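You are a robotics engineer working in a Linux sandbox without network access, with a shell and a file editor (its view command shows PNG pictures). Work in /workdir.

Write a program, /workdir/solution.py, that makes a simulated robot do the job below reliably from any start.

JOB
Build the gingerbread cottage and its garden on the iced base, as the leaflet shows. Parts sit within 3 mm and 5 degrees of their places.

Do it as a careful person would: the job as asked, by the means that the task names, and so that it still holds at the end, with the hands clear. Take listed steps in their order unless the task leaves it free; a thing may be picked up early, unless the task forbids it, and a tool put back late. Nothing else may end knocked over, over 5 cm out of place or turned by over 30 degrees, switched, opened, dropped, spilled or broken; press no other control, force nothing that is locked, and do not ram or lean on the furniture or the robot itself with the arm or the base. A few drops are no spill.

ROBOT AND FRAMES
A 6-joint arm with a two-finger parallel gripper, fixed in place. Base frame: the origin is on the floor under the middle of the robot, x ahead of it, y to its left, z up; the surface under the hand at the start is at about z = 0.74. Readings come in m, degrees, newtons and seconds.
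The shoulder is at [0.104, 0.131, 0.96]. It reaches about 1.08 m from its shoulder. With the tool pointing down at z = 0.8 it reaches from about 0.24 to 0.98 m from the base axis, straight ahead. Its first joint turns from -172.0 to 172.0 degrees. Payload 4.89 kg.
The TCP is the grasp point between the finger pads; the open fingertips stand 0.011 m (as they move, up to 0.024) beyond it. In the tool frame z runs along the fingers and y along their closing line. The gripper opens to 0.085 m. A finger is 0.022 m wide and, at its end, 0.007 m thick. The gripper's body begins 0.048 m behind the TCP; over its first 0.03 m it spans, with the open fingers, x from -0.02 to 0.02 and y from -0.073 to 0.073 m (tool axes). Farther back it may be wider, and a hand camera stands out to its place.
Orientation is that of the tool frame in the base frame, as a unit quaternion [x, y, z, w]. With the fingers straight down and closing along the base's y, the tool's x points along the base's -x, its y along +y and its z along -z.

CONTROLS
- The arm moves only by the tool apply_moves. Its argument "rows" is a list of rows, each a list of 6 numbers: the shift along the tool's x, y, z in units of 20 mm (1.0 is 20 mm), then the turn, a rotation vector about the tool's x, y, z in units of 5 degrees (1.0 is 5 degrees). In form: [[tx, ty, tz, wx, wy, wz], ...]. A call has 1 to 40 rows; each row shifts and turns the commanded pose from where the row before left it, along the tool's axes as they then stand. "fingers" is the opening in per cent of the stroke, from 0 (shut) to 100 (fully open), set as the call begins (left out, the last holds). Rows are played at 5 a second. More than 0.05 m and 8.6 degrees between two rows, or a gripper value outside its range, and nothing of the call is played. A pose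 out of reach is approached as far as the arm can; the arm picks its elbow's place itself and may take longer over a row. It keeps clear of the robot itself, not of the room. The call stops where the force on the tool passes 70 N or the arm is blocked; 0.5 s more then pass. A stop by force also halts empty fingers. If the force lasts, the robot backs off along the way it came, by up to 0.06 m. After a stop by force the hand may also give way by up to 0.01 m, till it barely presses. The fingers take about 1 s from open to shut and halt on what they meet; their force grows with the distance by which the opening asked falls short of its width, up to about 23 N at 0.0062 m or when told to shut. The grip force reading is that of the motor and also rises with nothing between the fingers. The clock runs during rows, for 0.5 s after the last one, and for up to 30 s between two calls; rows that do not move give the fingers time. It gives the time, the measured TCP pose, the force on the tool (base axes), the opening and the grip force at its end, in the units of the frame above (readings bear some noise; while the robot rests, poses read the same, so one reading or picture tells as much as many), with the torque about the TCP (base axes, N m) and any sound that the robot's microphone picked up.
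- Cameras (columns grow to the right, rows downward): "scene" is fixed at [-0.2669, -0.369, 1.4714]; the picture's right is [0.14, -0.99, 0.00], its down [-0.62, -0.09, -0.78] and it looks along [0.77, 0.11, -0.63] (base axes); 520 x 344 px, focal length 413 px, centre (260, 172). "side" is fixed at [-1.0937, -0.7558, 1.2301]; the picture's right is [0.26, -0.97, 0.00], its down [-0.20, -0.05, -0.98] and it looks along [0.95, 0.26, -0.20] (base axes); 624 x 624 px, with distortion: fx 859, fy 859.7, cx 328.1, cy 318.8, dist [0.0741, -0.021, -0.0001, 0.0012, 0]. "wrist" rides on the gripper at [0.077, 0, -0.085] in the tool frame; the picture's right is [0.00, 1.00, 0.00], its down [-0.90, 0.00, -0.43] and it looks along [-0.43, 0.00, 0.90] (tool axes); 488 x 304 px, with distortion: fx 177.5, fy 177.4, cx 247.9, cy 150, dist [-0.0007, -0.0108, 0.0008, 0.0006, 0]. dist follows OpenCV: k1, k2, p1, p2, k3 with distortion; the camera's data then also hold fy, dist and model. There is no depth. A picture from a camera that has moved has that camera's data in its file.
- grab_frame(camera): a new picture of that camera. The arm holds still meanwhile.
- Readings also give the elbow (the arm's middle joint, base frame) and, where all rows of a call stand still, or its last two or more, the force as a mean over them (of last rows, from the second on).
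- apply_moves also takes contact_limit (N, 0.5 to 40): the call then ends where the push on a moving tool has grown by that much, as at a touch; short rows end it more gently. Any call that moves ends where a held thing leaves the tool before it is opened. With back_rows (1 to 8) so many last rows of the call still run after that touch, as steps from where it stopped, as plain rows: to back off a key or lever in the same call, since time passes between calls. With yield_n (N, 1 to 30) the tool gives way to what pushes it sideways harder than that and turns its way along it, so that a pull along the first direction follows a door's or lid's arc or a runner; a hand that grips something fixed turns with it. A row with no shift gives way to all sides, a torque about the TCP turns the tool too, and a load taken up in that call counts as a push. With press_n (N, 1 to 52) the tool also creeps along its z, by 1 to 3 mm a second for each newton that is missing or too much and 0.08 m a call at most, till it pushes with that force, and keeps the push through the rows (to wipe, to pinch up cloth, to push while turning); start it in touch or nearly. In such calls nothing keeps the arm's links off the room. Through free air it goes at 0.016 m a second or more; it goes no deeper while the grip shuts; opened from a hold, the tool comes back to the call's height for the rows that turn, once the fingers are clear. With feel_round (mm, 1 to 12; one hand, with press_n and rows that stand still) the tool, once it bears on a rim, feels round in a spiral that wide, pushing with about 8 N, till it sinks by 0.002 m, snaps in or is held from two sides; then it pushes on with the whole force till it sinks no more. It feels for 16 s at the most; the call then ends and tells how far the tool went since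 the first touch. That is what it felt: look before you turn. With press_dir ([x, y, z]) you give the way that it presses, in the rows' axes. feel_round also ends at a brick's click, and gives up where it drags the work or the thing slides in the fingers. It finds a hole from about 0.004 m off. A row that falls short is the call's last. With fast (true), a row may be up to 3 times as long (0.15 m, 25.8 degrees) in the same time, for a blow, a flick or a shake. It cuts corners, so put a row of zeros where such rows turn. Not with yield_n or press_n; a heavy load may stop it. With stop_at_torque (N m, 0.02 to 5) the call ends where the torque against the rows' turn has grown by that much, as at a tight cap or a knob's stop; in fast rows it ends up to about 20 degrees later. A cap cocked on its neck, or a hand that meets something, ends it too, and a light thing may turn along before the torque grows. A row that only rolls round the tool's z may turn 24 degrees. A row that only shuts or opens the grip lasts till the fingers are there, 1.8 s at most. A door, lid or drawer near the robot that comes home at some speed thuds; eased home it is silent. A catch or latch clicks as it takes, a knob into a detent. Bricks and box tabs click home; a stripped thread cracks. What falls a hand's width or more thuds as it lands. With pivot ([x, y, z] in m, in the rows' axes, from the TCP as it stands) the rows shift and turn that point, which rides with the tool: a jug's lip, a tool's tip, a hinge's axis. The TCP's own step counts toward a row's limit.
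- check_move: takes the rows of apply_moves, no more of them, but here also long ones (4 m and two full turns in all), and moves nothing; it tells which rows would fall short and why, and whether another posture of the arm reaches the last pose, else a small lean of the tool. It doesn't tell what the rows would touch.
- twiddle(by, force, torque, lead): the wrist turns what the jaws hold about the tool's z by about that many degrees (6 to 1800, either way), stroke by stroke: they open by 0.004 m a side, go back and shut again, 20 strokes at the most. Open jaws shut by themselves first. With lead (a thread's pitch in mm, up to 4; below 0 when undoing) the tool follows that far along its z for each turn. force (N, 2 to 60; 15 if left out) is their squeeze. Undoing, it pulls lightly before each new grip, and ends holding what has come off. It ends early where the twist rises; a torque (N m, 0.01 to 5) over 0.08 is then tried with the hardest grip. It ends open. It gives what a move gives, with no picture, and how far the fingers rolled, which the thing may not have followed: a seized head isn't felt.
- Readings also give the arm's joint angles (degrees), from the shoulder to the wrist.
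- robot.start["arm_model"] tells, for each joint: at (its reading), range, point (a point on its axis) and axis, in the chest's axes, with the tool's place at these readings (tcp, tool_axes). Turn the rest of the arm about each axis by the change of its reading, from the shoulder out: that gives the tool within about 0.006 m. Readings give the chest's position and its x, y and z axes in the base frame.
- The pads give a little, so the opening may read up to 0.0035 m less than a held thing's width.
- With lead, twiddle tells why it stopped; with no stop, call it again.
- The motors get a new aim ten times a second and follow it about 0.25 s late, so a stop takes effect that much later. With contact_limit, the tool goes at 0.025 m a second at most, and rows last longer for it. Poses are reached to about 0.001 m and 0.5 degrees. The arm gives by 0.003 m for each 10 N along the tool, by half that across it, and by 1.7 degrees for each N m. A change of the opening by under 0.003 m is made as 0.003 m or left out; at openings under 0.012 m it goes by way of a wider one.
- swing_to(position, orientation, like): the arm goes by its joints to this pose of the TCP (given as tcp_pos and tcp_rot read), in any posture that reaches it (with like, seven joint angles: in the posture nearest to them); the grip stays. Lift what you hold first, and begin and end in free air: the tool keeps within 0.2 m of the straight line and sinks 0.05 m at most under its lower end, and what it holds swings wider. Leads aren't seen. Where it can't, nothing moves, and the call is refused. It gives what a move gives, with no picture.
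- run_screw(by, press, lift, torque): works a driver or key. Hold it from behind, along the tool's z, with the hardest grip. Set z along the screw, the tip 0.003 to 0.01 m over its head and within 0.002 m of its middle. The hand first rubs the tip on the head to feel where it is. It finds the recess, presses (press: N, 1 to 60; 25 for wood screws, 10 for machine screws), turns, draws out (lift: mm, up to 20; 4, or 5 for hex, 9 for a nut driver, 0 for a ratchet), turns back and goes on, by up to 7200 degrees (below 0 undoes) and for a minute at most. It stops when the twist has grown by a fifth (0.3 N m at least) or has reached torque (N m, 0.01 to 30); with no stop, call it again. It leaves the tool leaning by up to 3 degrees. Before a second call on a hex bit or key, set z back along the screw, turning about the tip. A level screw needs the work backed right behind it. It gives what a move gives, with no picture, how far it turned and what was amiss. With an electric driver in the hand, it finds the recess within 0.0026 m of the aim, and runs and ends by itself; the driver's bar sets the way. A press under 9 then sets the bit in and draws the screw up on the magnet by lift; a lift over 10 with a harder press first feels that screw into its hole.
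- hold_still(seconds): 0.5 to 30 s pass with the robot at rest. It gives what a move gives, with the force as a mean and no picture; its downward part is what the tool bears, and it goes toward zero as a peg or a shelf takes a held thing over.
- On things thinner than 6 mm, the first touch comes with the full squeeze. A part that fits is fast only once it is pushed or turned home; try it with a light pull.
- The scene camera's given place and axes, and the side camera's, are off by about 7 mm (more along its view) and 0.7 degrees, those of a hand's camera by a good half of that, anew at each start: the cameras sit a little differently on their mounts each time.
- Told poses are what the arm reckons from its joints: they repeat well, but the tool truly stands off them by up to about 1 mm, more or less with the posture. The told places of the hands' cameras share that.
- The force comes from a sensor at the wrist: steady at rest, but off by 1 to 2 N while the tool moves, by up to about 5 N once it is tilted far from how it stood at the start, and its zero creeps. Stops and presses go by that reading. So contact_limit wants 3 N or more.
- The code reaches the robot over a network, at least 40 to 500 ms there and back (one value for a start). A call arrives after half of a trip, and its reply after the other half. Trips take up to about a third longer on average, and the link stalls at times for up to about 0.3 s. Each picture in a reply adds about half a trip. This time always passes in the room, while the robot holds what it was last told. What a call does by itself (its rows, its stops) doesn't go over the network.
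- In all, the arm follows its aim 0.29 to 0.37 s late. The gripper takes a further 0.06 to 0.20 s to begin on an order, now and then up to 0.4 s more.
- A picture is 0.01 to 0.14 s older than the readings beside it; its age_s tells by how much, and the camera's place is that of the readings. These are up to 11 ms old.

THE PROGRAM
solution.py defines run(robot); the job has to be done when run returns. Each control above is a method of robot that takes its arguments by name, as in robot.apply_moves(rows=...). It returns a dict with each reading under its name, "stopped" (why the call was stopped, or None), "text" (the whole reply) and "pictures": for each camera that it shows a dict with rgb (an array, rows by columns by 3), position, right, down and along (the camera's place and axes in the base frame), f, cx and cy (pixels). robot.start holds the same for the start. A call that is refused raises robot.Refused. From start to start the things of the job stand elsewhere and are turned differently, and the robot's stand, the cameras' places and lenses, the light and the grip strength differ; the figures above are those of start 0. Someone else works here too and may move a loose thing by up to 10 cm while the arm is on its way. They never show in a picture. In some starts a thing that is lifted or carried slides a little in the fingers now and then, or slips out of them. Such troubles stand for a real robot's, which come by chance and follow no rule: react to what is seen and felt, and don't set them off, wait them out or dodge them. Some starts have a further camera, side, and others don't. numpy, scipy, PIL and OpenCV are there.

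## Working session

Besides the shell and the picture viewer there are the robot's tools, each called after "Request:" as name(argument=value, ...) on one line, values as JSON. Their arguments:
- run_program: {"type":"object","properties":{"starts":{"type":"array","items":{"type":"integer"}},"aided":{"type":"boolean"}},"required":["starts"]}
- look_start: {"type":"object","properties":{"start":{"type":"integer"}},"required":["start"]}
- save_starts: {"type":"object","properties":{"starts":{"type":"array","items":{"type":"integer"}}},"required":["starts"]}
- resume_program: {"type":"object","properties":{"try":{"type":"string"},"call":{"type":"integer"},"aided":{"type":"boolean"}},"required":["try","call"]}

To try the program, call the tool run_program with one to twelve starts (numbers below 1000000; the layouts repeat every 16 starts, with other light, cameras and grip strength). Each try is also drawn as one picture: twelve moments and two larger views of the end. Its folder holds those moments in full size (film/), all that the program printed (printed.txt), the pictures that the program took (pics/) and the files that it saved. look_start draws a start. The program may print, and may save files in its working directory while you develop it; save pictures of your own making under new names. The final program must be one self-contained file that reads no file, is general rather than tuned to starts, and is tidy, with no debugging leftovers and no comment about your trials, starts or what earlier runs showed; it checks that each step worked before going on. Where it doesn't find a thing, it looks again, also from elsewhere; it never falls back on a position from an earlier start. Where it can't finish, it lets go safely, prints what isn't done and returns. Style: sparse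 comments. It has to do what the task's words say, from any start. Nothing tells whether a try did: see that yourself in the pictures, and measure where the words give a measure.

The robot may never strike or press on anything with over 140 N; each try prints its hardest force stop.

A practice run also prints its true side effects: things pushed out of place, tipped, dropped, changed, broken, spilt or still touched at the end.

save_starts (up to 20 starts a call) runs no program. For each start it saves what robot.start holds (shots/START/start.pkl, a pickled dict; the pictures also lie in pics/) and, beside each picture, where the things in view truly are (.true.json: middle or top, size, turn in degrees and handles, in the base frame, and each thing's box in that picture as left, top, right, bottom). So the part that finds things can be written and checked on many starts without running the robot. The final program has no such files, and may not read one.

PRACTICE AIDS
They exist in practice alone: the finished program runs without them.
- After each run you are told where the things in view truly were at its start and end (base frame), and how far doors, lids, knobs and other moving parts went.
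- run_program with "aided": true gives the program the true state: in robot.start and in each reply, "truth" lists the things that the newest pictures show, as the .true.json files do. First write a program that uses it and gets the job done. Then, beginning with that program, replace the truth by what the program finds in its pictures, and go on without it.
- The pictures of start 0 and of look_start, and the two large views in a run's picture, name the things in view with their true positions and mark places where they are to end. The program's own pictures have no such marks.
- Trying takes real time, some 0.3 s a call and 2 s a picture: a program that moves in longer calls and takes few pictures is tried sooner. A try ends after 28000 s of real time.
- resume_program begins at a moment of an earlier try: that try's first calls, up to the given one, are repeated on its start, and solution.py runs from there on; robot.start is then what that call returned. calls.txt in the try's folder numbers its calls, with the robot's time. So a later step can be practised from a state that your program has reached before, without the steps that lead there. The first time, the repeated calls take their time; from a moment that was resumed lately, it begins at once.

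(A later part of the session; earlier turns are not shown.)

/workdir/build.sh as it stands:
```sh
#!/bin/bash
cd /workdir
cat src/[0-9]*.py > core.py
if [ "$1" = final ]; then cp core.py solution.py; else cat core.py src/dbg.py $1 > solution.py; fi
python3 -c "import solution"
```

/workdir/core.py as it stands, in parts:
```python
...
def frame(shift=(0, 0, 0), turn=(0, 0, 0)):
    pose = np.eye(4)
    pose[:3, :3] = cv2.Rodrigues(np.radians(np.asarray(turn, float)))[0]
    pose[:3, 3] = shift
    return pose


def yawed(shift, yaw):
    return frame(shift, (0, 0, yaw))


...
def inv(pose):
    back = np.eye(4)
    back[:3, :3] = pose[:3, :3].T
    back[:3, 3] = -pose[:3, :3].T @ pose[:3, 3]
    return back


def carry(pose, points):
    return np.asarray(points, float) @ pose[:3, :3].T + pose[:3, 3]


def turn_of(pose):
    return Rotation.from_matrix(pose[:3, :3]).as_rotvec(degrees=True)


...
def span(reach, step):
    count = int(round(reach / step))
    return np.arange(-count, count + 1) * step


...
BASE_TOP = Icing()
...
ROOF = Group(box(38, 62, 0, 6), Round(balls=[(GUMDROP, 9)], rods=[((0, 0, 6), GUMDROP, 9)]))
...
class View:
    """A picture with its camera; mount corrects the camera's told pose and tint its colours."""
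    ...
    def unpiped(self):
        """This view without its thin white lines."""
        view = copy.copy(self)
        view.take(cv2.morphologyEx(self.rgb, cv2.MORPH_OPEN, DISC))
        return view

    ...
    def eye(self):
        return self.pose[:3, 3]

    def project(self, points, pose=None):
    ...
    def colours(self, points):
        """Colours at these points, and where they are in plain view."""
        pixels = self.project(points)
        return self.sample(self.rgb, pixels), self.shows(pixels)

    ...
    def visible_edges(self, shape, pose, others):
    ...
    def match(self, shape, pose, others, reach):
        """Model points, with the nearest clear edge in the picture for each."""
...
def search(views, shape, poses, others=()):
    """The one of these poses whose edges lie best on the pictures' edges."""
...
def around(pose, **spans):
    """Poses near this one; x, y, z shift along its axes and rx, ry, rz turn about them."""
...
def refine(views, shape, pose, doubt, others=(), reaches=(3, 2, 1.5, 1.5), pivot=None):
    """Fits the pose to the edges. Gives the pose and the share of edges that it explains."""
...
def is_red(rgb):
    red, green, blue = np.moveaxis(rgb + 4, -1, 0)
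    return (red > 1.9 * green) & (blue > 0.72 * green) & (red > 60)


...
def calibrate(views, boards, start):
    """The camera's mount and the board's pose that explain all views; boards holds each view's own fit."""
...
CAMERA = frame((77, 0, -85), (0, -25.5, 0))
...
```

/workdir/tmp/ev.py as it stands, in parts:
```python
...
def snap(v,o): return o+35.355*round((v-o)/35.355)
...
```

```bash
cd /workdir; cat > tmp/ev2.py <<'E'
import sys,glob,pickle,numpy as np
sys.path.insert(0,'/workdir/tmp'); from ev import *
for d in sorted(sum([glob.glob('/workdir/runs/%s*'%a) for a in sys.argv[1:]],[])):
    L=pickle.load(open(d+'/log.pkl','rb')); last={}
    for ts in L['truth'][-8:]:
        if ts and any('iced' in t['name'] for t in ts): last.update(ev(ts)); base=[t for t in ts if 'iced' in t['name']][0]['centre']
    if 'roofL' not in last: continue
    b=np.array([snap(base[0]*1000,526.8),snap(base[1]*1000,-314.6)]); B=L['fits'][-1][6]
    e=R@(B[:2,3]-b); yaw=np.degrees(np.arctan2(B[1,0],B[0,0]))+135
    print(d.split('/')[-1],'board err (%.1f %.1f) yaw %.2f |'%(*e,yaw),' '.join('%s (%4.1f %4.1f)'%(k,*last[k][0][:2]) for k in ('wallL','wallR','door','wind','roofL','roofR','stic','notc') if k in last))
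E
python3 tmp/ev2.py 037 038 041
```

```text
037_start10 board err (0.1 -0.4) yaw -0.03 | wallL ( 0.7 -0.6) wallR ( 0.2 -0.6) door ( 0.4 -0.9) wind ( 1.2 -1.0) roofL ( 0.3  0.8) roofR ( 1.3 -1.3) stic ( 0.4 -1.3) notc (-0.1  0.5)
037_start2 board err (-1.0 0.8) yaw 0.10 | wallL (-0.2  0.4) wallR (-0.7  0.4) door (-1.2  0.8) wind (-1.2 -0.0) roofL (-1.4 -0.3) roofR (-0.3  0.4) stic (-1.9 -0.3) notc (-0.3  0.8)
037_start3 board err (-1.0 0.7) yaw 0.13 | wallL (-0.9 -0.3) wallR (-0.7  0.4) door (-0.5  0.1) wind (-1.2  1.4) roofL (-1.4  1.1) roofR (-0.3  0.4) stic (-1.9 -0.3) notc (-1.0  0.1)
037_start5 board err (1.6 1.4) yaw -0.25 | wallL ( 0.2  0.8) wallR (-0.3  0.8) door (-0.8  1.2) wind (-0.8  1.8) roofL (-0.9  1.5) roofR (-0.6  1.5) stic (-1.5  0.1) notc ( 0.8  0.5)
037_start6 board err (-0.7 1.2) yaw 0.10 | wallL ( 0.2  1.3) wallR ( 0.4  0.6) door ( 0.6  0.3) wind (-0.1  1.6) roofL ( 0.5  2.0) roofR ( 0.8  2.0) stic ( 1.4 -0.8) notc (-0.6  1.0)
037_start8 board err (-0.8 -0.3) yaw 0.46 | wallL (-0.3 -1.5) wallR (-0.1 -0.8) door (-0.6 -0.4) wind (-0.6  0.2) roofL (-0.7 -0.1) roofR (-0.4 -0.1) stic (-0.6  0.6) notc (-0.4 -1.1)
037_start9 board err (-1.8 0.5) yaw -0.04 | wallL ( 0.0  0.6) wallR (-0.5  0.6) door (-1.0  1.0) wind (-0.3  0.9) roofL (-1.1  1.3) roofR (-0.8  1.3) stic (-1.0 -0.8) notc (-0.8  0.3)
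038_start11 board err (-1.0 -0.4) yaw -0.19 | wallL ( 0.0  0.6) wallR ( 0.9  0.6) door (-0.3  0.3) wind (-0.3  0.9) roofL (-0.4  0.6) roofR ( 0.6 -0.1) stic (-0.3 -0.1) notc (-0.1 -0.4)
038_start12 board err (0.2 -1.0) yaw -0.10 | wallL (-0.3 -1.0) wallR (-0.1 -0.3) door (-0.6 -1.3) wind ( 0.1 -0.0) roofL (-0.7  0.4) roofR (-0.4 -1.0) stic (-0.6 -0.3) notc (-9730.9 -15058.5)
038_start13 board err (-0.2 -1.1) yaw 0.08 | wallL ( 0.2 -0.5) wallR (-0.3 -0.5) door ( 0.6 -1.6) wind (-0.1 -0.2) roofL ( 0.5 -1.2) roofR ( 0.8 -1.2) stic ( 1.4  0.2) notc (-0.6 -0.8)
038_start14 board err (1.1 -0.6) yaw 0.26 | wallL ( 0.9  0.1) wallR ( 0.4  0.1) door ( 1.4  0.5) wind ( 1.4 -0.3) roofL ( 1.2 -0.6) roofR ( 1.5 -0.6) stic ( 0.6  0.8) notc ( 0.1 -0.2)
038_start15 board err (-0.3 -1.1) yaw 0.48 | wallL ( 0.2 -1.1) wallR (-0.3  0.3) door (-0.1 -1.4) wind (-0.8 -0.1) roofL (-0.9 -0.4) roofR ( 0.1 -1.1) stic (-0.1 -0.4) notc ( 0.1 -0.7)
038_start16 board err (1.0 0.4) yaw 0.19 | wallL ( 0.0  1.1) wallR (-0.5  1.1) door (-1.0  1.5) wind (-1.0  0.7) roofL (-1.1  0.4) roofR (-0.8  0.4) stic (-1.0 -0.3) notc (-0.1  0.1)
038_start17 board err (0.9 0.6) yaw 0.32 | wallL ( 0.6  1.3) wallR ( 0.1  1.3) door ( 1.1  1.7) wind ( 0.4  1.6) roofL ( 0.9  0.6) roofR ( 0.5  1.3) stic ( 1.1  1.3) notc (-0.2  1.0)
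038_start20 board err (-0.3 0.7) yaw -0.17 | wallL (-0.9  0.6) wallR (-0.0  0.6) door (-1.2  1.7) wind (-1.2  0.9) roofL (-1.4  2.0) roofR (-0.3 -0.1) stic (-0.5 -0.8) notc (-0.3  0.3)
041_start12 board err (0.2 -1.0) yaw -0.05 | wallL (-0.3 -1.0) wallR (-0.1 -0.3) door (-0.6 -1.3) wind (-0.6 -0.7) roofL (-1.4 -0.3) roofR (-0.4 -1.0) stic (-1.3 -1.0) notc (-0.4 -0.6)
041_start17 board err (0.9 0.6) yaw 0.27 | wallL (-0.8  1.3) wallR (-0.6  0.6) door (-1.1  1.0) wind (-1.1  1.6) roofL (-1.9  2.0) roofR (-0.9  1.3) stic (-1.1  0.6) notc ( 0.5  0.3)
041_start21 board err (-1.3 -0.0) yaw 0.01 | wallL (-1.2 -0.6) wallR (-1.8  0.8) door (-0.8 -0.2) wind (-1.5  1.1) roofL (-1.6 -0.6) roofR (-1.3 10.7) stic (-1.5  0.1) notc (-0.6 -0.9)
041_start22 board err (0.4 0.2) yaw -0.15 | wallL ( 0.9  0.6) wallR ( 0.4  0.6) door ( 0.6  1.7) wind ( 0.6  0.9) roofL ( 0.5  2.0) roofR ( 1.5  1.3) stic ( 0.6 -0.1) notc ( 0.1  0.3)
041_start23 board err (1.1 -0.8) yaw -0.06 | wallL ( 0.0  0.2) wallR (-0.5  0.2) door (-0.3 -0.1) wind (-1.0  1.2) roofL (-1.1 -0.5) roofR (-0.8 -0.5) stic (-1.0  0.2) notc (-0.1  0.6)
041_start24 board err (-1.1 0.2) yaw 0.31 | wallL (-0.3  1.3) wallR (-0.1  0.6) door (-0.6  1.0) wind (-1.3  0.9) roofL (-0.7  1.3) roofR (-1.1  0.6) stic (-1.3 -0.1) notc (-0.4  0.3)
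041_start25 board err (-1.0 -0.8) yaw 0.19 | wallL ( 2.1 -0.1) wallR ( 1.6 -0.1) door ( 1.2  0.3) wind ( 1.2  0.9) roofL ( 1.0  0.6) roofR (-6.5 -1.5) stic (57.0  3.4) notc (-0.1 -0.4)
041_start26 board err (-0.7 1.5) yaw 0.01 | wallL (-0.7  0.8) wallR ( 0.2  0.8) door (-0.3  1.2) wind (-1.0  1.1) roofL (-0.4  1.5) roofR (-0.1  1.5) stic (-1.0 -1.3) notc (-0.8  1.2)
041_start27 board err (0.0 -0.4) yaw -0.00 | wallL ( 0.0 -0.8) wallR (-0.5 -0.8) door (-1.0 -0.4) wind (-0.3 -0.5) roofL (-0.4  0.6) roofR (-0.1  0.6) stic (-1.0 -0.8) notc (-0.1 -0.4)
041_start28 board err (1.4 1.0) yaw 0.33 | wallL ( 0.4  1.1) wallR (-0.1  1.1) door (-0.6  1.5) wind ( 0.1  1.4) roofL (-0.0  2.5) roofR ( 0.3  2.5) stic (-0.6  1.1) notc ( 0.3  0.1)
```

```bash
cd /workdir; ./build.sh; cat > tmp/tilt.py <<'E'
import sys,glob,pickle,numpy as np
sys.path.insert(0,'/workdir'); sys.path.insert(0,'/workdir/tmp')
from core import *
from ev import snap,R
rows=[]
for d in sorted(sum([glob.glob('/workdir/runs/%s*'%a) for a in sys.argv[1:]],[])):
    L=pickle.load(open(d+'/log.pkl','rb'))
    fits=[f for f in L['fits'] if f[1]=='BASE_TOP'][:8]
    fits=[f for f in fits if np.allclose(L['views'][f[0][0]][1],np.eye(4))][-6:]
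    views=[View(*L['views'][f[0][0]]) for f in fits]; boards=[f[3] for f in fits]
    B=L['fits'][-1][6]
    base=[t for ts in L['truth'] if ts for t in ts if 'iced' in t['name']][0]['centre']
    b=np.array([snap(base[0]*1000,526.8),snap(base[1]*1000,-314.6)])
    T=yawed((*b,750),-135)
    matches=[v.match(BASE_TOP,bo,(),2) for v,bo in zip(views,boards)]
    def fit(free):
        def unpack(x): return frame(x[:3],x[3:6]), B@frame(x[6:9],(free*x[10],free*x[11],x[9]))
        def misses(x):
            m,bo=unpack(x)
            return np.concatenate([((v.project(carry(bo,p),v.told@m)-f)*n).sum(1)*w for v,(p,f,n,w) in zip(views,matches)])
        r=least_squares(misses,np.zeros(12),loss='soft_l1',f_scale=0.5); r=least_squares(misses,r.x,loss='cauchy',f_scale=0.3)
        return unpack(r.x)[1],np.median(abs(r.fun))
    b0,m0=fit(0); b1,m1=fit(1)
    e0=(inv(T)@b0)[:3,3]; e1=(inv(T)@b1); 
    print(d.split('/')[-1],'level',np.round(e0,1),'%.3f'%m0,'| free',np.round(e1[:3,3],1),np.round(turn_of(e1),2),'%.3f'%m1,'at 110:',np.round(carry(e1,(-30,5,120))-(-30,5,120),1))
    rows.append(np.r_[carry(inv(T)@b0,(-30,5,120))-(-30,5,120),carry(e1,(-30,5,120))-(-30,5,120)])
print(np.mean(rows,0),np.std(rows,0))
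E
python3 tmp/tilt.py 037 038 041
```

```text
037_start10 level [ 0.1 -0.4 -1.2] 0.141 | free [ 0.1 -0.4 -1.1] [ 0.04  0.07 -0.01] 0.136 at 110: [ 0.2 -0.5 -1.1]
037_start11 level [-1.  -0.4 -0.8] 0.155 | free [-1.  -0.4 -0.7] [ 0.07  0.04 -0.21] 0.155 at 110: [-0.9 -0.4 -0.7]
037_start2 level [-1.   0.8 -0.3] 0.142 | free [-1.   0.8 -0.2] [0.07 0.   0.09] 0.142 at 110: [-1.   0.6 -0.2]
037_start3 level [-1.   0.7 -0.9] 0.120 | free [-1.   0.7 -0.9] [-0.03 -0.05  0.14] 0.118 at 110: [-1.1  0.7 -0.9]
037_start5 level [ 1.6  1.4 -0.1] 0.170 | free [ 1.6  1.4 -0. ] [ 0.1  -0.06 -0.24] 0.162 at 110: [ 1.5  1.3 -0. ]
037_start6 level [-0.7  1.2 -0.8] 0.159 | free [-0.8  1.2 -0.7] [ 0.15 -0.08  0.  ] 0.145 at 110: [-0.9  0.9 -0.7]
037_start8 level [-0.8 -0.3 -0.8] 0.157 | free [-0.8 -0.2 -0.8] [-0.01  0.07  0.46] 0.160 at 110: [-0.7 -0.5 -0.8]
037_start9 level [-1.8  0.5 -0.9] 0.176 | free [-1.7  0.5 -0.8] [ 0.09  0.11 -0.08] 0.164 at 110: [-1.5  0.4 -0.8]
038_start11 level [-1.  -0.4 -0.6] 0.152 | free [-1.  -0.4 -0.5] [ 0.04  0.05 -0.17] 0.147 at 110: [-0.9 -0.4 -0.5]
038_start12 level [ 0.2 -1.  -0.9] 0.141 | free [ 0.2 -1.  -0.9] [ 0.05  0.03 -0.11] 0.140 at 110: [ 0.3 -1.  -0.8]
038_start13 level [-0.2 -1.1 -0.9] 0.148 | free [-0.2 -1.1 -0.7] [0.11 0.03 0.08] 0.149 at 110: [-0.1 -1.4 -0.7]
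038_start14 level [ 1.1 -0.6 -0.5] 0.149 | free [ 1.1 -0.6 -0.5] [-0.03  0.01  0.27] 0.148 at 110: [ 1.1 -0.7 -0.5]
038_start15 level [-0.3 -1.1 -0.8] 0.166 | free [-0.3 -1.1 -0.8] [0.01 0.01 0.49] 0.163 at 110: [-0.3 -1.4 -0.8]
038_start16 level [ 1.   0.4 -0.7] 0.127 | free [ 1.   0.4 -0.7] [-0.04 -0.01  0.2 ] 0.128 at 110: [ 1.   0.4 -0.7]
038_start17 level [ 0.9  0.6 -0.8] 0.139 | free [ 0.9  0.6 -0.8] [0.01 0.02 0.32] 0.139 at 110: [ 0.9  0.4 -0.7]
038_start20 level [-0.3  0.7 -0.9] 0.140 | free [-0.4  0.7 -0.9] [-0.05 -0.05 -0.15] 0.135 at 110: [-0.5  0.9 -1. ]
041_start12 level [ 0.2 -1.  -0.7] 0.144 | free [ 0.2 -1.  -0.7] [ 0.05  0.02 -0.05] 0.147 at 110: [ 0.3 -1.1 -0.7]
041_start17 level [ 0.9  0.6 -0.9] 0.144 | free [ 0.9  0.6 -0.9] [0.05 0.   0.27] 0.143 at 110: [ 0.9  0.4 -0.8]
041_start21 level [-1.3 -0.  -1.7] 0.170 | free [-1.3 -0.1 -1.6] [0.05 0.02 0.  ] 0.170 at 110: [-1.3 -0.2 -1.6]
041_start22 level [ 0.4  0.2 -1.3] 0.144 | free [ 0.5  0.2 -1.3] [-0.08  0.12 -0.17] 0.133 at 110: [ 0.8  0.5 -1.3]
041_start23 level [ 1.1 -0.8 -0.9] 0.162 | free [ 1.1 -0.8 -0.9] [ 0.03  0.09 -0.11] 0.153 at 110: [ 1.3 -0.8 -0.8]
041_start24 level [-1.1  0.2 -1.2] 0.155 | free [-1.1  0.2 -1.2] [-0.04  0.05  0.32] 0.158 at 110: [-1.   0.1 -1.2]
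041_start25 level [-1.  -0.8 -0.7] 0.175 | free [-1.  -0.9 -0.7] [ 0.06 -0.04  0.19] 0.177 at 110: [-1.1 -1.1 -0.7]
041_start26 level [-0.7  1.5 -0.9] 0.143 | free [-0.7  1.6 -0.9] [-0.06 -0.03  0.02] 0.148 at 110: [-0.8  1.7 -0.9]
041_start27 level [ 0.  -0.4 -0.8] 0.168 | free [ 0.  -0.4 -0.8] [ 0.12 -0.09 -0.04] 0.165 at 110: [-0.2 -0.6 -0.8]
041_start28 level [ 1.4  1.  -0.6] 0.183 | free [ 1.4  1.  -0.4] [0.12 0.01 0.36] 0.181 at 110: [ 1.4  0.5 -0.4]
[-0.12591781  0.02444991 -0.82299026 -0.094985   -0.0498773  -0.78426317] [0.93482222 0.80191219 0.30113566 0.93435124 0.8187129  0.30851539]
```

```bash
cd /workdir; cat > tmp/heldroof.py <<'E'
import sys,glob,pickle,numpy as np
sys.path.insert(0,'/workdir'); sys.path.insert(0,'/workdir/tmp')
from core import *
from ev import snap,R
from PIL import Image
ims=[]; rows=[]
for d in sorted(sum([glob.glob('/workdir/runs/%s*'%a) for a in sys.argv[1:]],[])):
    L=pickle.load(open(d+'/log.pkl','rb'))
    B=L['fits'][-1][6]
    base=[t for ts in L['truth'] if ts for t in ts if 'iced' in t['name']][0]['centre']
    b=np.array([snap(base[0]*1000,526.8),snap(base[1]*1000,-314.6)])
    T=yawed((*b,750),-135); e=(inv(T)@B)[:3,3]
    for n,h in enumerate(L['held']):
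        if h and 'roof' in h[0]:
            v=View(*L['views'][n]); p0=v.tool@h[1]
            u=v.unpiped()
            p=search([u],ROOF,around(p0,x=(2,1),y=(3,0.5),ry=(6,2)))
            p,s=refine([u],ROOF,p,(1,1,0.5,0.5,2,1))
            dl=(inv(B)@p-inv(B)@p0)[:3,3]
            print(d.split('/')[-1],h[0],'board err',np.round(e[:2],1),'seen-told',np.round(dl,1),np.round(turn_of(inv(p0)@p),1),'%.2f'%s)
            rows.append((e[1],dl[1],'left' in h[0]))
            if len(ims)<6:
                im=np.clip(v.rgb,0,255).astype(np.uint8).copy()
                for q in v.project(carry(p,v.visible_edges(ROOF,p,())[:,:3])): cv2.circle(im,tuple(np.round(q).astype(int)),0,(0,255,0),-1)
                ims.append(im)
rows=np.array(rows); print(np.corrcoef(rows[:,0],rows[:,1])[0,1], np.std(rows[:,0]), np.std(rows[:,1]-rows[:,0]))
Image.fromarray(np.vstack([np.hstack(ims[i:i+2]) for i in (0,2,4)])).save('tmp/a.png')
E
python3 tmp/heldroof.py 041 038
```

```text
038_start11 left roof board err [-1.  -0.4] seen-told [-1.1 -1.  -1.3] [0.  6.2 0.3] 0.46
038_start11 right roof board err [-1.  -0.4] seen-told [-1.4  1.9  1.4] [-0.   1.7  0.1] 0.54
038_start12 left roof board err [ 0.2 -1. ] seen-told [-1.1 -0.7 -1.2] [0.  6.1 0.2] 0.33
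038_start12 right roof board err [ 0.2 -1. ] seen-told [ 0.5 -0.4 -0.6] [-0.1  3.5 -0. ] 0.52
038_start13 left roof board err [-0.2 -1.1] seen-told [-0.3 -1.5 -0.8] [-0.   3.7 -0.2] 0.40
038_start13 right roof board err [-0.2 -1.1] seen-told [ 0.3 -0.2 -0.2] [-0.1  2.5  0.2] 0.61
038_start14 left roof board err [ 1.1 -0.6] seen-told [0.3 3.  0.4] [0.  6.4 0. ] 0.35
038_start14 right roof board err [ 1.1 -0.6] seen-told [ 0.6 -0.5 -0.7] [-0.   3.2  0. ] 0.60
038_start15 left roof board err [-0.3 -1.1] seen-told [-1.2 -1.5 -1.4] [-0.   6.6 -0.1] 0.41
038_start15 right roof board err [-0.3 -1.1] seen-told [-0.2  0.4  0.1] [-0.1  3.   0.5] 0.58
038_start16 left roof board err [1.  0.4] seen-told [0.9 1.  0.8] [-0.   6.7  0.1] 0.36
038_start16 right roof board err [1.  0.4] seen-told [-0.1 -0.1 -0.3] [0.  3.6 0.2] 0.60
038_start17 left roof board err [0.9 0.6] seen-told [1.  3.3 0.9] [0.1 6.8 0. ] 0.40
038_start17 right roof board err [0.9 0.6] seen-told [-0.7  0.9  0.2] [ 0.   3.9 -0. ] 0.43
038_start20 left roof board err [-0.3  0.7] seen-told [ 0.3  0.1 -0.3] [-0.1  3.   1. ] 0.46
038_start20 right roof board err [-0.3  0.7] seen-told [-0.6  3.   0.7] [ 0.  -5.7 -0.2] 0.49
041_start12 left roof board err [ 0.2 -1. ] seen-told [-1.1 -1.4 -1.2] [ 0.  6. -0.] 0.36
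041_start12 right roof board err [ 0.2 -1. ] seen-told [ 0.4 -1.9 -0.5] [0.1 3.  0.3] 0.50
041_start17 left roof board err [0.9 0.6] seen-told [2.1 3.1 1.9] [ 0.   3.1 -0.1] 0.50
041_start17 right roof board err [0.9 0.6] seen-told [-0.2  1.5  0.1] [-0.   6.7 -0.3] 0.39
041_start21 left roof board err [-1.3 -0. ] seen-told [-1.1  0.4 -1.2] [-0.   6.4  0.1] 0.43
041_start21 right roof board err [-1.3 -0. ] seen-told [-0.8  2.   0.8] [0.  3.  0.9] 0.44
041_start22 left roof board err [0.4 0.2] seen-told [-0.4  0.6 -0.3] [0.  5.8 0.3] 0.40
041_start22 right roof board err [0.4 0.2] seen-told [-0.8  0.5  0.2] [0.  2.9 0.1] 0.61
041_start23 left roof board err [ 1.1 -0.8] seen-told [ 0.  -0.5 -0.1] [-0.   6.5 -0.2] 0.38
041_start23 right roof board err [ 1.1 -0.8] seen-told [ 0.5 -0.4 -0.7] [-0.   3.5 -0.2] 0.64
041_start24 left roof board err [-1.1  0.2] seen-told [-0.   0.2 -0.3] [-0.1  2.3  0.9] 0.46
041_start24 right roof board err [-1.1  0.2] seen-told [-1.   0.4  1. ] [-0.   5.8 -0.1] 0.38
041_start25 left roof board err [-1.  -0.8] seen-told [-1.3 -1.6 -1.6] [-0.   4.1 -0. ] 0.46
041_start25 right roof board err [-1.  -0.8] seen-told [-0.2  0.8  0.3] [-0.1  1.7 -0.1] 0.57
041_start25 right roof board err [-1.  -0.8] seen-told [-0.9  1.8  1. ] [ 0.  -0.8  0.3] 0.56
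041_start25 right roof board err [-1.  -0.8] seen-told [-1.2  0.5  1.3] [-0.  -5.  -0.1] 0.45
041_start25 right roof board err [-1.  -0.8] seen-told [-1.2 -1.4  1.2] [ 0.3 -3.3  0.3] 0.57
041_start25 right roof board err [-1.  -0.8] seen-told [-0.3 -0.7  0.2] [0.  4.7 0.4] 0.39
041_start25 right roof board err [-1.  -0.8] seen-told [ 0.3 -0.3 -0.5] [-0.2 -0.9 -0. ] 0.70
041_start25 right roof board err [-1.  -0.8] seen-told [-0.4 -1.3  0.4] [0.4 0.5 0.1] 0.76
041_start25 right roof board err [-1.  -0.8] seen-told [-0.3 -2.9  0.3] [-0.   4.3 -0.2] 0.59
041_start25 right roof board err [-1.  -0.8] seen-told [-1.2 -1.9  0.4] [ 0.1 -8.8  0.2] 0.68
041_start25 right roof board err [-1.  -0.8] seen-told [ 0.3 -0.6 -0.2] [-0.   5.5 -0.2] 0.42
041_start25 right roof board err [-1.  -0.8] seen-told [ 0.4  0.2 -0.5] [-0.2 -0.7  0.3] 0.73
041_start25 right roof board err [-1.  -0.8] seen-told [-0.7 -0.5  0.6] [ 0.3  0.4 -0.4] 0.72
041_start25 right roof board err [-1.  -0.8] seen-told [-0.3 -1.2  0.3] [-0.   4.  -0.5] 0.55
041_start25 right roof board err [-1.  -0.8] seen-told [-1.2 -2.4  0.6] [ 0.2 -8.6  0.4] 0.69
041_start25 right roof board err [-1.  -0.8] seen-told [ 0.  -0.2 -0. ] [-0.   5.9  0.2] 0.41
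041_start25 right roof board err [-1.  -0.8] seen-told [-0.1 -0.1 -0.1] [-0.1 -0.8 -0.3] 0.66
041_start25 right roof board err [-1.  -0.8] seen-told [-0.8 -1.6  0.6] [ 0.1  0.9 -0. ] 0.76
041_start25 right roof board err [-1.  -0.8] seen-told [-0.  -1.9 -0.3] [-0.2  6.7 -0.3] 0.56
041_start25 right roof board err [-1.  -0.8] seen-told [-1.1 -2.3  0.5] [ 0.3 -8.1 -0.4] 0.68
041_start25 right roof board err [-1.  -0.8] seen-told [-0.4 -0.4  0.3] [0.  4.6 0.1] 0.42
041_start26 left roof board err [-0.7  1.5] seen-told [1.8 1.5 1. ] [0.  0.2 0. ] 0.61
041_start26 right roof board err [-0.7  1.5] seen-told [-1.1 -0.6  1.2] [0.  5.4 0.2] 0.37
041_start26 right roof board err [-0.7  1.5] seen-told [-1.8  1.2  1.8] [-0.  -3.3 -0.1] 0.60
041_start27 left roof board err [ 0.  -0.4] seen-told [-1.5  1.  -1.5] [ 0.   1.6 -0.2] 0.51
041_start27 right roof board err [ 0.  -0.4] seen-told [-1.3  3.   1.2] [0.  2.1 0.6] 0.42
041_start28 left roof board err [1.4 1. ] seen-told [1.2 2.3 1.2] [0.  4.4 0.6] 0.35
041_start28 right roof board err [1.4 1. ] seen-told [ 0.4  0.6 -0.5] [-0.   6.  -0.1] 0.45
0.5533990557599489 0.7554311431417098 1.2505940569792287
```

View /workdir/tmp/a.png

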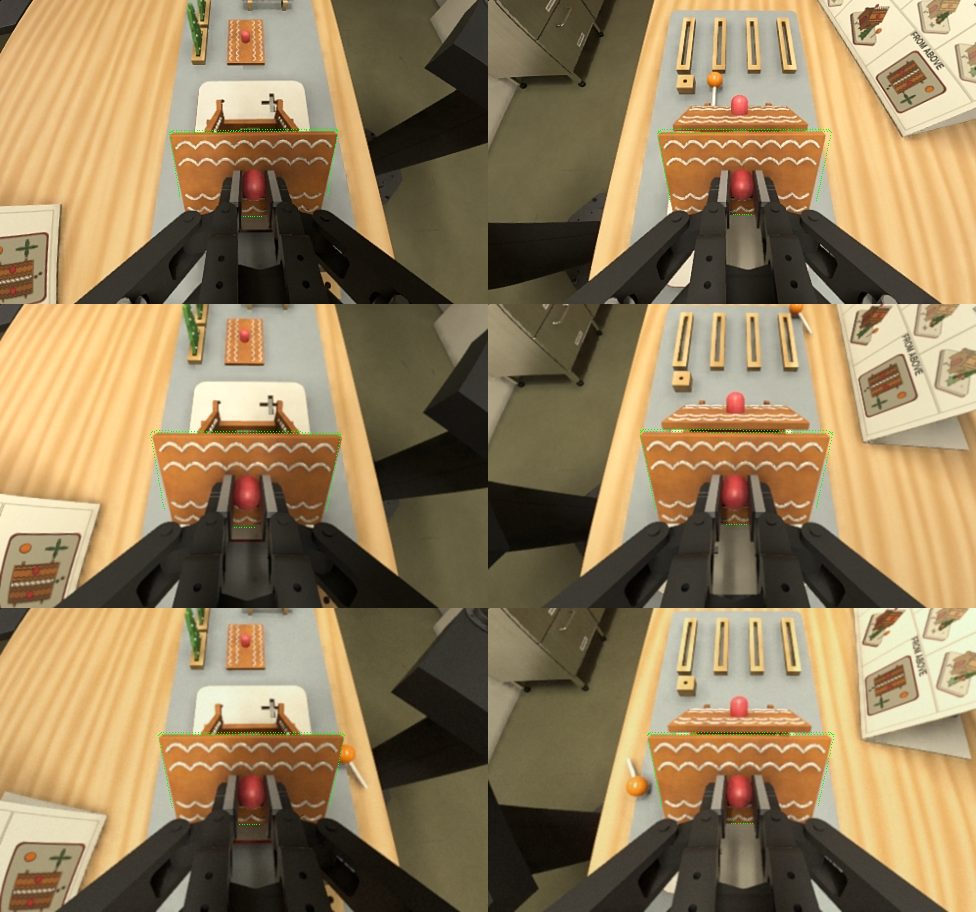

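```bash
cd /workdir; cat > tmp/heldroof.py <<'E'
import sys,glob,pickle,numpy as np
sys.path.insert(0,'/workdir'); sys.path.insert(0,'/workdir/tmp')
from core import *
from ev import snap,R
rows=[]
for d in sorted(sum([glob.glob('/workdir/runs/%s*'%a) for a in sys.argv[1:]],[])):
    L=pickle.load(open(d+'/log.pkl','rb'))
    B=L['fits'][-1][6]
    base=[t for ts in L['truth'] if ts for t in ts if 'iced' in t['name']][0]['centre']
    b=np.array([snap(base[0]*1000,526.8),snap(base[1]*1000,-314.6)])
    T=yawed((*b,750),-135); e=(inv(T)@B)[:3,3]; done=set()
    for n,h in enumerate(L['held']):
        if h and 'roof' in h[0] and h[0] not in done:
            done.add(h[0])
            v=View(*L['views'][n]); p0=v.tool@h[1]
            u=v.unpiped()
            p=search([u],ROOF,around(p0,x=(4,1),y=(3,0.5),z=(6,1),ry=(8,2)))
            p,s=refine([u],ROOF,p,(2,2,2,0.3,3,1))
            dl=(inv(B)@p-inv(B)@p0)[:3,3]
            grid=np.array([(x,y,17) for x in span(10,0.5) for y in span(13,0.2)])
            c,_=v.colours(carry(p0,grid)); red=is_red(c)
            gy=(inv(B)@p0)[1,1]*grid[red,1].mean()
            print(d.split('/')[-1],h[0],'board err',np.round(e[1],1),'edges',np.round(dl,1),np.round(turn_of(inv(p0)@p),1),'%.2f'%s,'gum %.1f'%gy)
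            rows.append((e[1],dl[1],gy,'left' in h[0]))
rows=np.array(rows)
for k in (1,2):
  for side in (0,1):
    r=rows[rows[:,3]==side]
    print(k,side,'corr %.2f'%np.corrcoef(r[:,0],r[:,k])[0,1], 'sd err %.2f'%np.std(r[:,0]), 'sd after %.2f'%np.std(r[:,k]-r[:,0]),'mean %.2f'%np.mean(r[:,k]-r[:,0]), 'slope %.2f'%np.polyfit(r[:,0],r[:,k],1)[0])
E
python3 tmp/heldroof.py 041 038 037 | tail -50
```

```text
037_start3 left roof board err 0.7 edges [-1.4  0.7 -3.4] [-0.   1.7 -0.3] 0.58 gum 0.4
037_start3 right roof board err 0.7 edges [-2.3  0.3 -3.3] [0.1 4.8 0.9] 0.54 gum 0.0
037_start5 left roof board err 1.4 edges [ 3.9  0.9 -2.3] [-0.   0.1 -0.1] 0.70 gum 0.6
037_start5 right roof board err 1.4 edges [-0.3  0.9 -2.3] [-0.   3.2 -0.1] 0.58 gum 1.3
037_start6 left roof board err 1.2 edges [ 4.   0.5 -5.7] [-0.   7.7 -0. ] 0.53 gum 1.0
037_start6 right roof board err 1.2 edges [-1.9  0.7 -1.1] [0.  0.9 0.3] 0.75 gum 0.7
037_start8 left roof board err -0.3 edges [-0.2 -1.1 -2.9] [0.  3.7 0.7] 0.48 gum -1.4
037_start8 right roof board err -0.3 edges [-2.6 -1.8 -2.1] [-0.   0.4 -0.1] 0.75 gum -1.7
037_start9 left roof board err 0.5 edges [-1.5 -0.1 -1.9] [-0.   2.3 -0.1] 0.66 gum -0.3
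037_start9 right roof board err 0.5 edges [-1.8  0.1 -2.4] [-0.   1.9  0. ] 0.66 gum -0.1
038_start11 left roof board err -0.4 edges [-0.  -0.9 -3.2] [0.  5.4 0.3] 0.58 gum -1.1
038_start11 right roof board err -0.4 edges [-2.4  0.  -2.2] [0.  4.4 0.1] 0.61 gum 0.4
038_start12 left roof board err -1.0 edges [ 0.2 -1.6 -4.8] [0.  0.5 0.2] 0.61 gum -1.9
038_start12 right roof board err -1.0 edges [-1.5 -1.3 -2.6] [0.  0.1 0.1] 0.72 gum -1.2
038_start13 left roof board err -1.1 edges [-0.1 -1.6 -2.9] [0.  3.5 0.7] 0.55 gum -1.8
038_start13 right roof board err -1.1 edges [-0.1 -1.  -1.6] [0.  3.6 0.2] 0.66 gum -0.8
038_start14 left roof board err -0.6 edges [ 4.  -1.1 -5.3] [-0.   3.4  0.2] 0.55 gum -0.8
038_start14 right roof board err -0.6 edges [ 0.3 -1.1 -1.7] [0.  4.  0.1] 0.72 gum -0.9
038_start15 left roof board err -1.1 edges [-0.6 -0.9 -3.7] [0.  5.7 0.6] 0.40 gum -1.2
038_start15 right roof board err -1.1 edges [-2.2 -0.8 -2.1] [-0.  -0.2 -0.1] 0.75 gum -1.1
038_start16 left roof board err 0.4 edges [ 2.2  0.6 -2.4] [0.  0.2 0.1] 0.65 gum 0.2
038_start16 right roof board err 0.4 edges [-0.5  0.5 -1.8] [0.  4.5 0.2] 0.64 gum 0.3
038_start17 left roof board err 0.6 edges [ 2.6  1.1 -2.5] [-0.   3.9 -0.9] 0.51 gum 0.9
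038_start17 right roof board err 0.6 edges [-0.4  1.1 -2.2] [-0.   2.6  0. ] 0.58 gum 0.7
038_start20 left roof board err 0.7 edges [ 0.9  0.9 -0.5] [-0.   4.2 -0.1] 0.47 gum 0.8
038_start20 right roof board err 0.7 edges [-3.1  0.9 -4.3] [ 0.  -5.2 -0.2] 0.62 gum 1.0
041_start12 left roof board err -1.0 edges [-0.6 -1.4 -4.3] [ 0.   3.3 -0. ] 0.53 gum -1.6
041_start12 right roof board err -1.0 edges [-1.5 -1.5 -2.6] [ 0.  -0.1  0.1] 0.77 gum -1.5
041_start17 left roof board err 0.6 edges [ 3.1  1.5 -3.2] [0.1 5.8 0.7] 0.43 gum 1.0
041_start17 right roof board err 0.6 edges [-1.   0.7 -3.2] [-0.   3.8 -0.3] 0.57 gum 0.7
041_start21 left roof board err -0.0 edges [-1.   0.2 -2.5] [0.  2.7 0.1] 0.64 gum -0.1
041_start21 right roof board err -0.0 edges [-2.  -0.  -2.7] [-0.   2.3 -0.1] 0.65 gum -0.1
041_start22 left roof board err 0.2 edges [ 1.4  0.7 -1.1] [-0.   2.7 -0.9] 0.48 gum 0.0
041_start22 right roof board err 0.2 edges [-1.9  0.5 -0.9] [0.  0.1 0.1] 0.68 gum 0.8
041_start23 left roof board err -0.8 edges [ 1.2 -0.6 -3. ] [0.  3.1 0.5] 0.56 gum -0.8
041_start23 right roof board err -0.8 edges [ 0.2 -0.8 -1.3] [-0.   3.9 -0.2] 0.69 gum -0.5
041_start24 left roof board err 0.2 edges [-0.   0.7 -1.8] [-0.   2.1 -0.1] 0.62 gum 0.7
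041_start24 right roof board err 0.2 edges [-1.7  0.5 -1.9] [-0.   2.3 -0.1] 0.62 gum 0.6
041_start25 left roof board err -0.8 edges [-0.8 -1.6 -3.2] [-0.   5.2 -0. ] 0.48 gum -1.5
041_start25 right roof board err -0.8 edges [-0.9 -0.9 -2.1] [-0.   3.6 -0.2] 0.63 gum -0.6
041_start26 left roof board err 1.5 edges [2.  1.5 1. ] [ 0. -0.  0.] 0.60 gum 1.3
041_start26 right roof board err 1.5 edges [-5.3  1.3 -0.7] [-0.  -0.   0.2] 0.61 gum 0.9
041_start27 left roof board err -0.4 edges [-0.7 -0.9 -4.5] [-0.  4. -0.] 0.51 gum -1.0
041_start27 right roof board err -0.4 edges [-3.  -3.2 -5.4] [0.1 7.1 0.6] 0.58 gum -0.9
041_start28 left roof board err 1.0 edges [ 3.3  0.8 -2.4] [-0.   0.5 -0.2] 0.66 gum 0.3
041_start28 right roof board err 1.0 edges [-0.1  0.3 -2.9] [-0.   2.9 -0.1] 0.64 gum 0.7
1 0 corr 0.77 sd err 0.80 sd after 0.68 mean -0.27 slope 1.03
1 1 corr 0.90 sd err 0.80 sd after 0.47 mean -0.14 slope 1.15
2 0 corr 0.83 sd err 0.80 sd after 0.48 mean -0.16 slope 0.88
2 1 corr 0.91 sd err 0.80 sd after 0.43 mean -0.35 slope 1.15
```

```bash
cd /workdir; cat > tmp/told.py <<'E'
import sys,glob,pickle,numpy as np
sys.path.insert(0,'/workdir'); sys.path.insert(0,'/workdir/tmp')
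from core import *
from ev import snap,R
for d in sorted(sum([glob.glob('/workdir/runs/%s*'%a) for a in sys.argv[1:]],[])):
    L=pickle.load(open(d+'/log.pkl','rb'))
    B=L['fits'][-1][6]
    base=[t for ts in L['truth'] if ts for t in ts if 'iced' in t['name']][0]['centre']
    b=np.array([snap(base[0]*1000,526.8),snap(base[1]*1000,-314.6)])
    T=yawed((*b,750),-135); e=(inv(T)@B)[:3,3]
    A=[];y=[];rot=[]
    for v in L['views']:
        if v[2] is None: continue
        V=View(*v)
        A.append(np.hstack([V.tool[:3,:3],T[:3,:3]])); y.append(V.told[:3,3]-V.tool[:3,3]); rot.append(turn_of(inv(CAMERA)@inv(V.tool)@V.told))
    A=np.vstack(A); y=np.hstack(y); x=np.linalg.lstsq(A,y,rcond=None)[0]
    print(d.split('/')[-1],'board err',np.round(e,1),'mount',np.round(x[:3],2),'world',np.round(x[3:],2),'res %.2f'%np.std(A@x-y),'rot sd',np.round(np.std(rot,0),2))
E
python3 tmp/told.py 041
```

```text
041_start12 board err [ 0.2 -1.  -0.7] mount [ 7.681e+01  2.000e-02 -8.454e+01] world [ 0.3  -1.43 -0.38] res 0.18 rot sd [0.06 0.06 0.05]
041_start17 board err [ 0.9  0.6 -0.9] mount [ 76.86  -0.   -84.61] world [ 0.7   0.85 -0.37] res 0.18 rot sd [0.08 0.06 0.05]
041_start21 board err [-1.3 -0.  -1.7] mount [ 76.83  -0.   -84.76] world [-1.28  0.05 -0.53] res 0.18 rot sd [0.07 0.08 0.05]
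041_start22 board err [ 0.4  0.2 -1.3] mount [ 7.683e+01  2.000e-02 -8.448e+01] world [ 0.84  0.79 -0.25] res 0.18 rot sd [0.08 0.07 0.05]
041_start23 board err [ 1.1 -0.8 -0.9] mount [ 7.685e+01  1.000e-02 -8.449e+01] world [ 1.14 -0.74 -0.34] res 0.16 rot sd [0.08 0.1  0.05]
041_start24 board err [-1.1  0.2 -1.2] mount [ 76.81  -0.   -84.59] world [-0.93  0.62 -0.32] res 0.17 rot sd [0.06 0.05 0.05]
041_start25 board err [-1.  -0.8 -0.7] mount [ 7.682e+01  3.000e-02 -8.454e+01] world [-1.03 -1.09 -0.41] res 0.17 rot sd [0.06 0.06 0.05]
041_start26 board err [-0.7  1.5 -0.9] mount [ 7.687e+01 -3.000e-02 -8.467e+01] world [-0.79  1.25 -0.53] res 0.17 rot sd [0.07 0.07 0.05]
041_start27 board err [ 0.  -0.4 -0.8] mount [ 7.681e+01  1.000e-02 -8.459e+01] world [-0.62 -0.98 -0.35] res 0.19 rot sd [0.1  0.07 0.05]
041_start28 board err [ 1.4  1.  -0.6] mount [ 7.685e+01  8.000e-02 -8.441e+01] world [ 1.13  0.59 -0.21] res 0.18 rot sd [0.07 0.08 0.05]
```

```bash
cd /workdir; cat > tmp/told2.py <<'E'
import sys,glob,pickle,numpy as np
sys.path.insert(0,'/workdir'); sys.path.insert(0,'/workdir/tmp')
from core import *
from ev import snap,R
res={k:[] for k in 'abc'}
for d in sorted(sum([glob.glob('/workdir/runs/%s*'%a) for a in sys.argv[1:]],[])):
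    L=pickle.load(open(d+'/log.pkl','rb'))
    fits=[f for f in L['fits'] if f[1]=='BASE_TOP'][:8]
    fits=[f for f in fits if np.allclose(L['views'][f[0][0]][1],np.eye(4))][-6:]
    B=L['fits'][-1][6]
    base=[t for ts in L['truth'] if ts for t in ts if 'iced' in t['name']][0]['centre']
    b=np.array([snap(base[0]*1000,526.8),snap(base[1]*1000,-314.6)])
    T=yawed((*b,750),-135); out=[]
    later=[f for f in L['fits'] if f[1]=='BASE_TOP' and f[4]>0.7][8:]
    def alter(v,k):
        if k=='b': v.told=v.tool@CAMERA
        if k=='c': v.told=v.told.copy(); v.told[:3,3]=(v.tool@CAMERA)[:3,3]
        return v
    for k in 'abc':
        views=[View(*L['views'][f[0][0]]) for f in fits]; boards=[f[3] for f in fits]
        for v in views: alter(v,k)
        m,bo,miss=calibrate(views,boards,B)
        sh=[]
        for f in later:
            v=alter(View(*L['views'][f[0][0]]),k); v.pose=v.told@m
            p,s=refine([v],BASE_TOP,bo,(1,1,0.5,0,0,0.2))
            sh.append((inv(bo)@p)[:3,3])
        e=(inv(T)@bo)[:3,3]; res[k].append(np.r_[e,miss,np.sqrt(np.mean(np.square(sh),0))])
        out.append('%s %s %.3f'%(k,np.round(e,1),miss))
    print(d.split('/')[-1],*out)
for k in res: print(k,np.round(np.mean(res[k],0),3),np.round(np.std(res[k],0),2))
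E
python3 tmp/told2.py 041 038; python3 -c "
import json;print(json.load(open('start0/pics/000_wrist.json')))"
```

```text
038_start11 a [-1.  -0.4 -0.6] 0.152 b [ 0.2 -0.2 -0.2] 0.148 c [-0.1  0.  -0.9] 0.149
038_start12 a [ 0.2 -1.  -0.9] 0.141 b [ 0.1  0.6 -0.5] 0.153 c [-0.1  0.4 -0.8] 0.134
038_start13 a [-0.2 -1.1 -0.9] 0.148 b [ 0.   0.  -0.5] 0.154 c [-0.2  0.2 -1. ] 0.143
038_start14 a [ 1.1 -0.6 -0.5] 0.149 b [0.  0.2 0.2] 0.167 c [-0.1  0.1  0.1] 0.164
038_start15 a [-0.3 -1.1 -0.8] 0.166 b [-0.1  0.  -0.1] 0.150 c [-0.   0.2 -0.2] 0.135
038_start16 a [ 1.   0.4 -0.7] 0.127 b [ 0.   0.2 -0.1] 0.169 c [ 0.1 -0.  -0.6] 0.127
038_start17 a [ 0.9  0.6 -0.8] 0.139 b [ 0.1 -0.2  0.2] 0.154 c [ 0.3 -0.1 -0.5] 0.158
038_start20 a [-0.3  0.7 -0.9] 0.140 b [ 0.  -0.1 -0.9] 0.148 c [-0.  -0.1 -0.7] 0.141
041_start12 a [ 0.2 -1.  -0.7] 0.144 b [-0.1  0.5 -0.2] 0.152 c [-0.1  0.4 -0.9] 0.137
041_start17 a [ 0.9  0.6 -0.9] 0.144 b [ 0.2 -0.2  0.3] 0.140 c [ 0.3 -0.  -0.4] 0.146
041_start21 a [-1.3 -0.  -1.7] 0.170 b [ 0.2 -0.1 -0.3] 0.138 c [-0.  -0.2 -0.9] 0.138
041_start22 a [ 0.4  0.2 -1.3] 0.144 b [-0.2 -0.6 -0.9] 0.157 c [-0.5 -0.6 -1.6] 0.147
041_start23 a [ 1.1 -0.8 -0.9] 0.162 b [ 0.4 -0.3 -0.7] 0.146 c [-0.2  0.1 -0.5] 0.168
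041_start24 a [-1.1  0.2 -1.2] 0.155 b [-0.2 -0.3 -0.8] 0.185 c [-0.2 -0.4 -1. ] 0.161
041_start25 a [-1.  -0.8 -0.7] 0.175 b [ 0.   0.2 -0.4] 0.180 c [ 0.2  0.1 -0.6] 0.194
041_start26 a [-0.7  1.5 -0.9] 0.143 b [-0.2  0.1 -1.1] 0.134 c [-0.1  0.2 -0.7] 0.151
041_start27 a [ 0.  -0.4 -0.8] 0.168 b [ 0.5  0.1 -0.3] 0.117 c [0.5 0.5 0.2] 0.138
041_start28 a [ 1.4  1.  -0.6] 0.183 b [0.5 0.2 0.1] 0.187 c [ 0.4  0.3 -0.2] 0.166
a [ 0.08  -0.107 -0.876  0.153  0.309  0.378  0.144] [0.86 0.78 0.27 0.01 0.11 0.15 0.04]
b [ 0.078 -0.001 -0.342  0.154  0.354  0.427  0.157] [0.21 0.28 0.4  0.02 0.08 0.15 0.04]
c [ 0.01   0.064 -0.625  0.15   0.299  0.352  0.154] [0.25 0.27 0.42 0.02 0.09 0.16 0.04]
{'position': [0.4846, -0.0278, 1.1718], 'right': [-0.0011, 1.0, -0.0017], 'down': [0.9023, 0.0017, 0.4311], 'along': [0.4311, -0.001, -0.9023], 'f': 177.5, 'cx': 247.9, 'cy': 150.0, 'fy': 177.4, 'dist': [-0.0007, -0.0108, 0.0008, 0.0006, 0], 'model': 'radial', 'age_s': 0.049}
```

```bash
cd /workdir; ls shots | wc -l; python3 - <<'E'
import glob,pickle,numpy as np,sys
sys.path.insert(0,'/workdir')
from core import *
out=[]
for f in glob.glob('shots/*/start.pkl'):
    s=pickle.load(open(f,'rb')); tool=frame(np.array(s['tcp_pos'])*1000,Rotation.from_quat(s['tcp_rot']).as_rotvec(degrees=True))
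    m=inv(CAMERA)@inv(tool)@View(s['pictures']['wrist']).told
    out.append(np.r_[m[:3,3],turn_of(m)])
print(len(out),np.round(np.min(out,0),1),np.round(np.max(out,0),1))
E
```

```text
16
16 [-1.2 -1.3 -0.1 -0.1 -0.1 89.8] [ 1.7  1.1  3.4  0.1  0.1 90.1]
```

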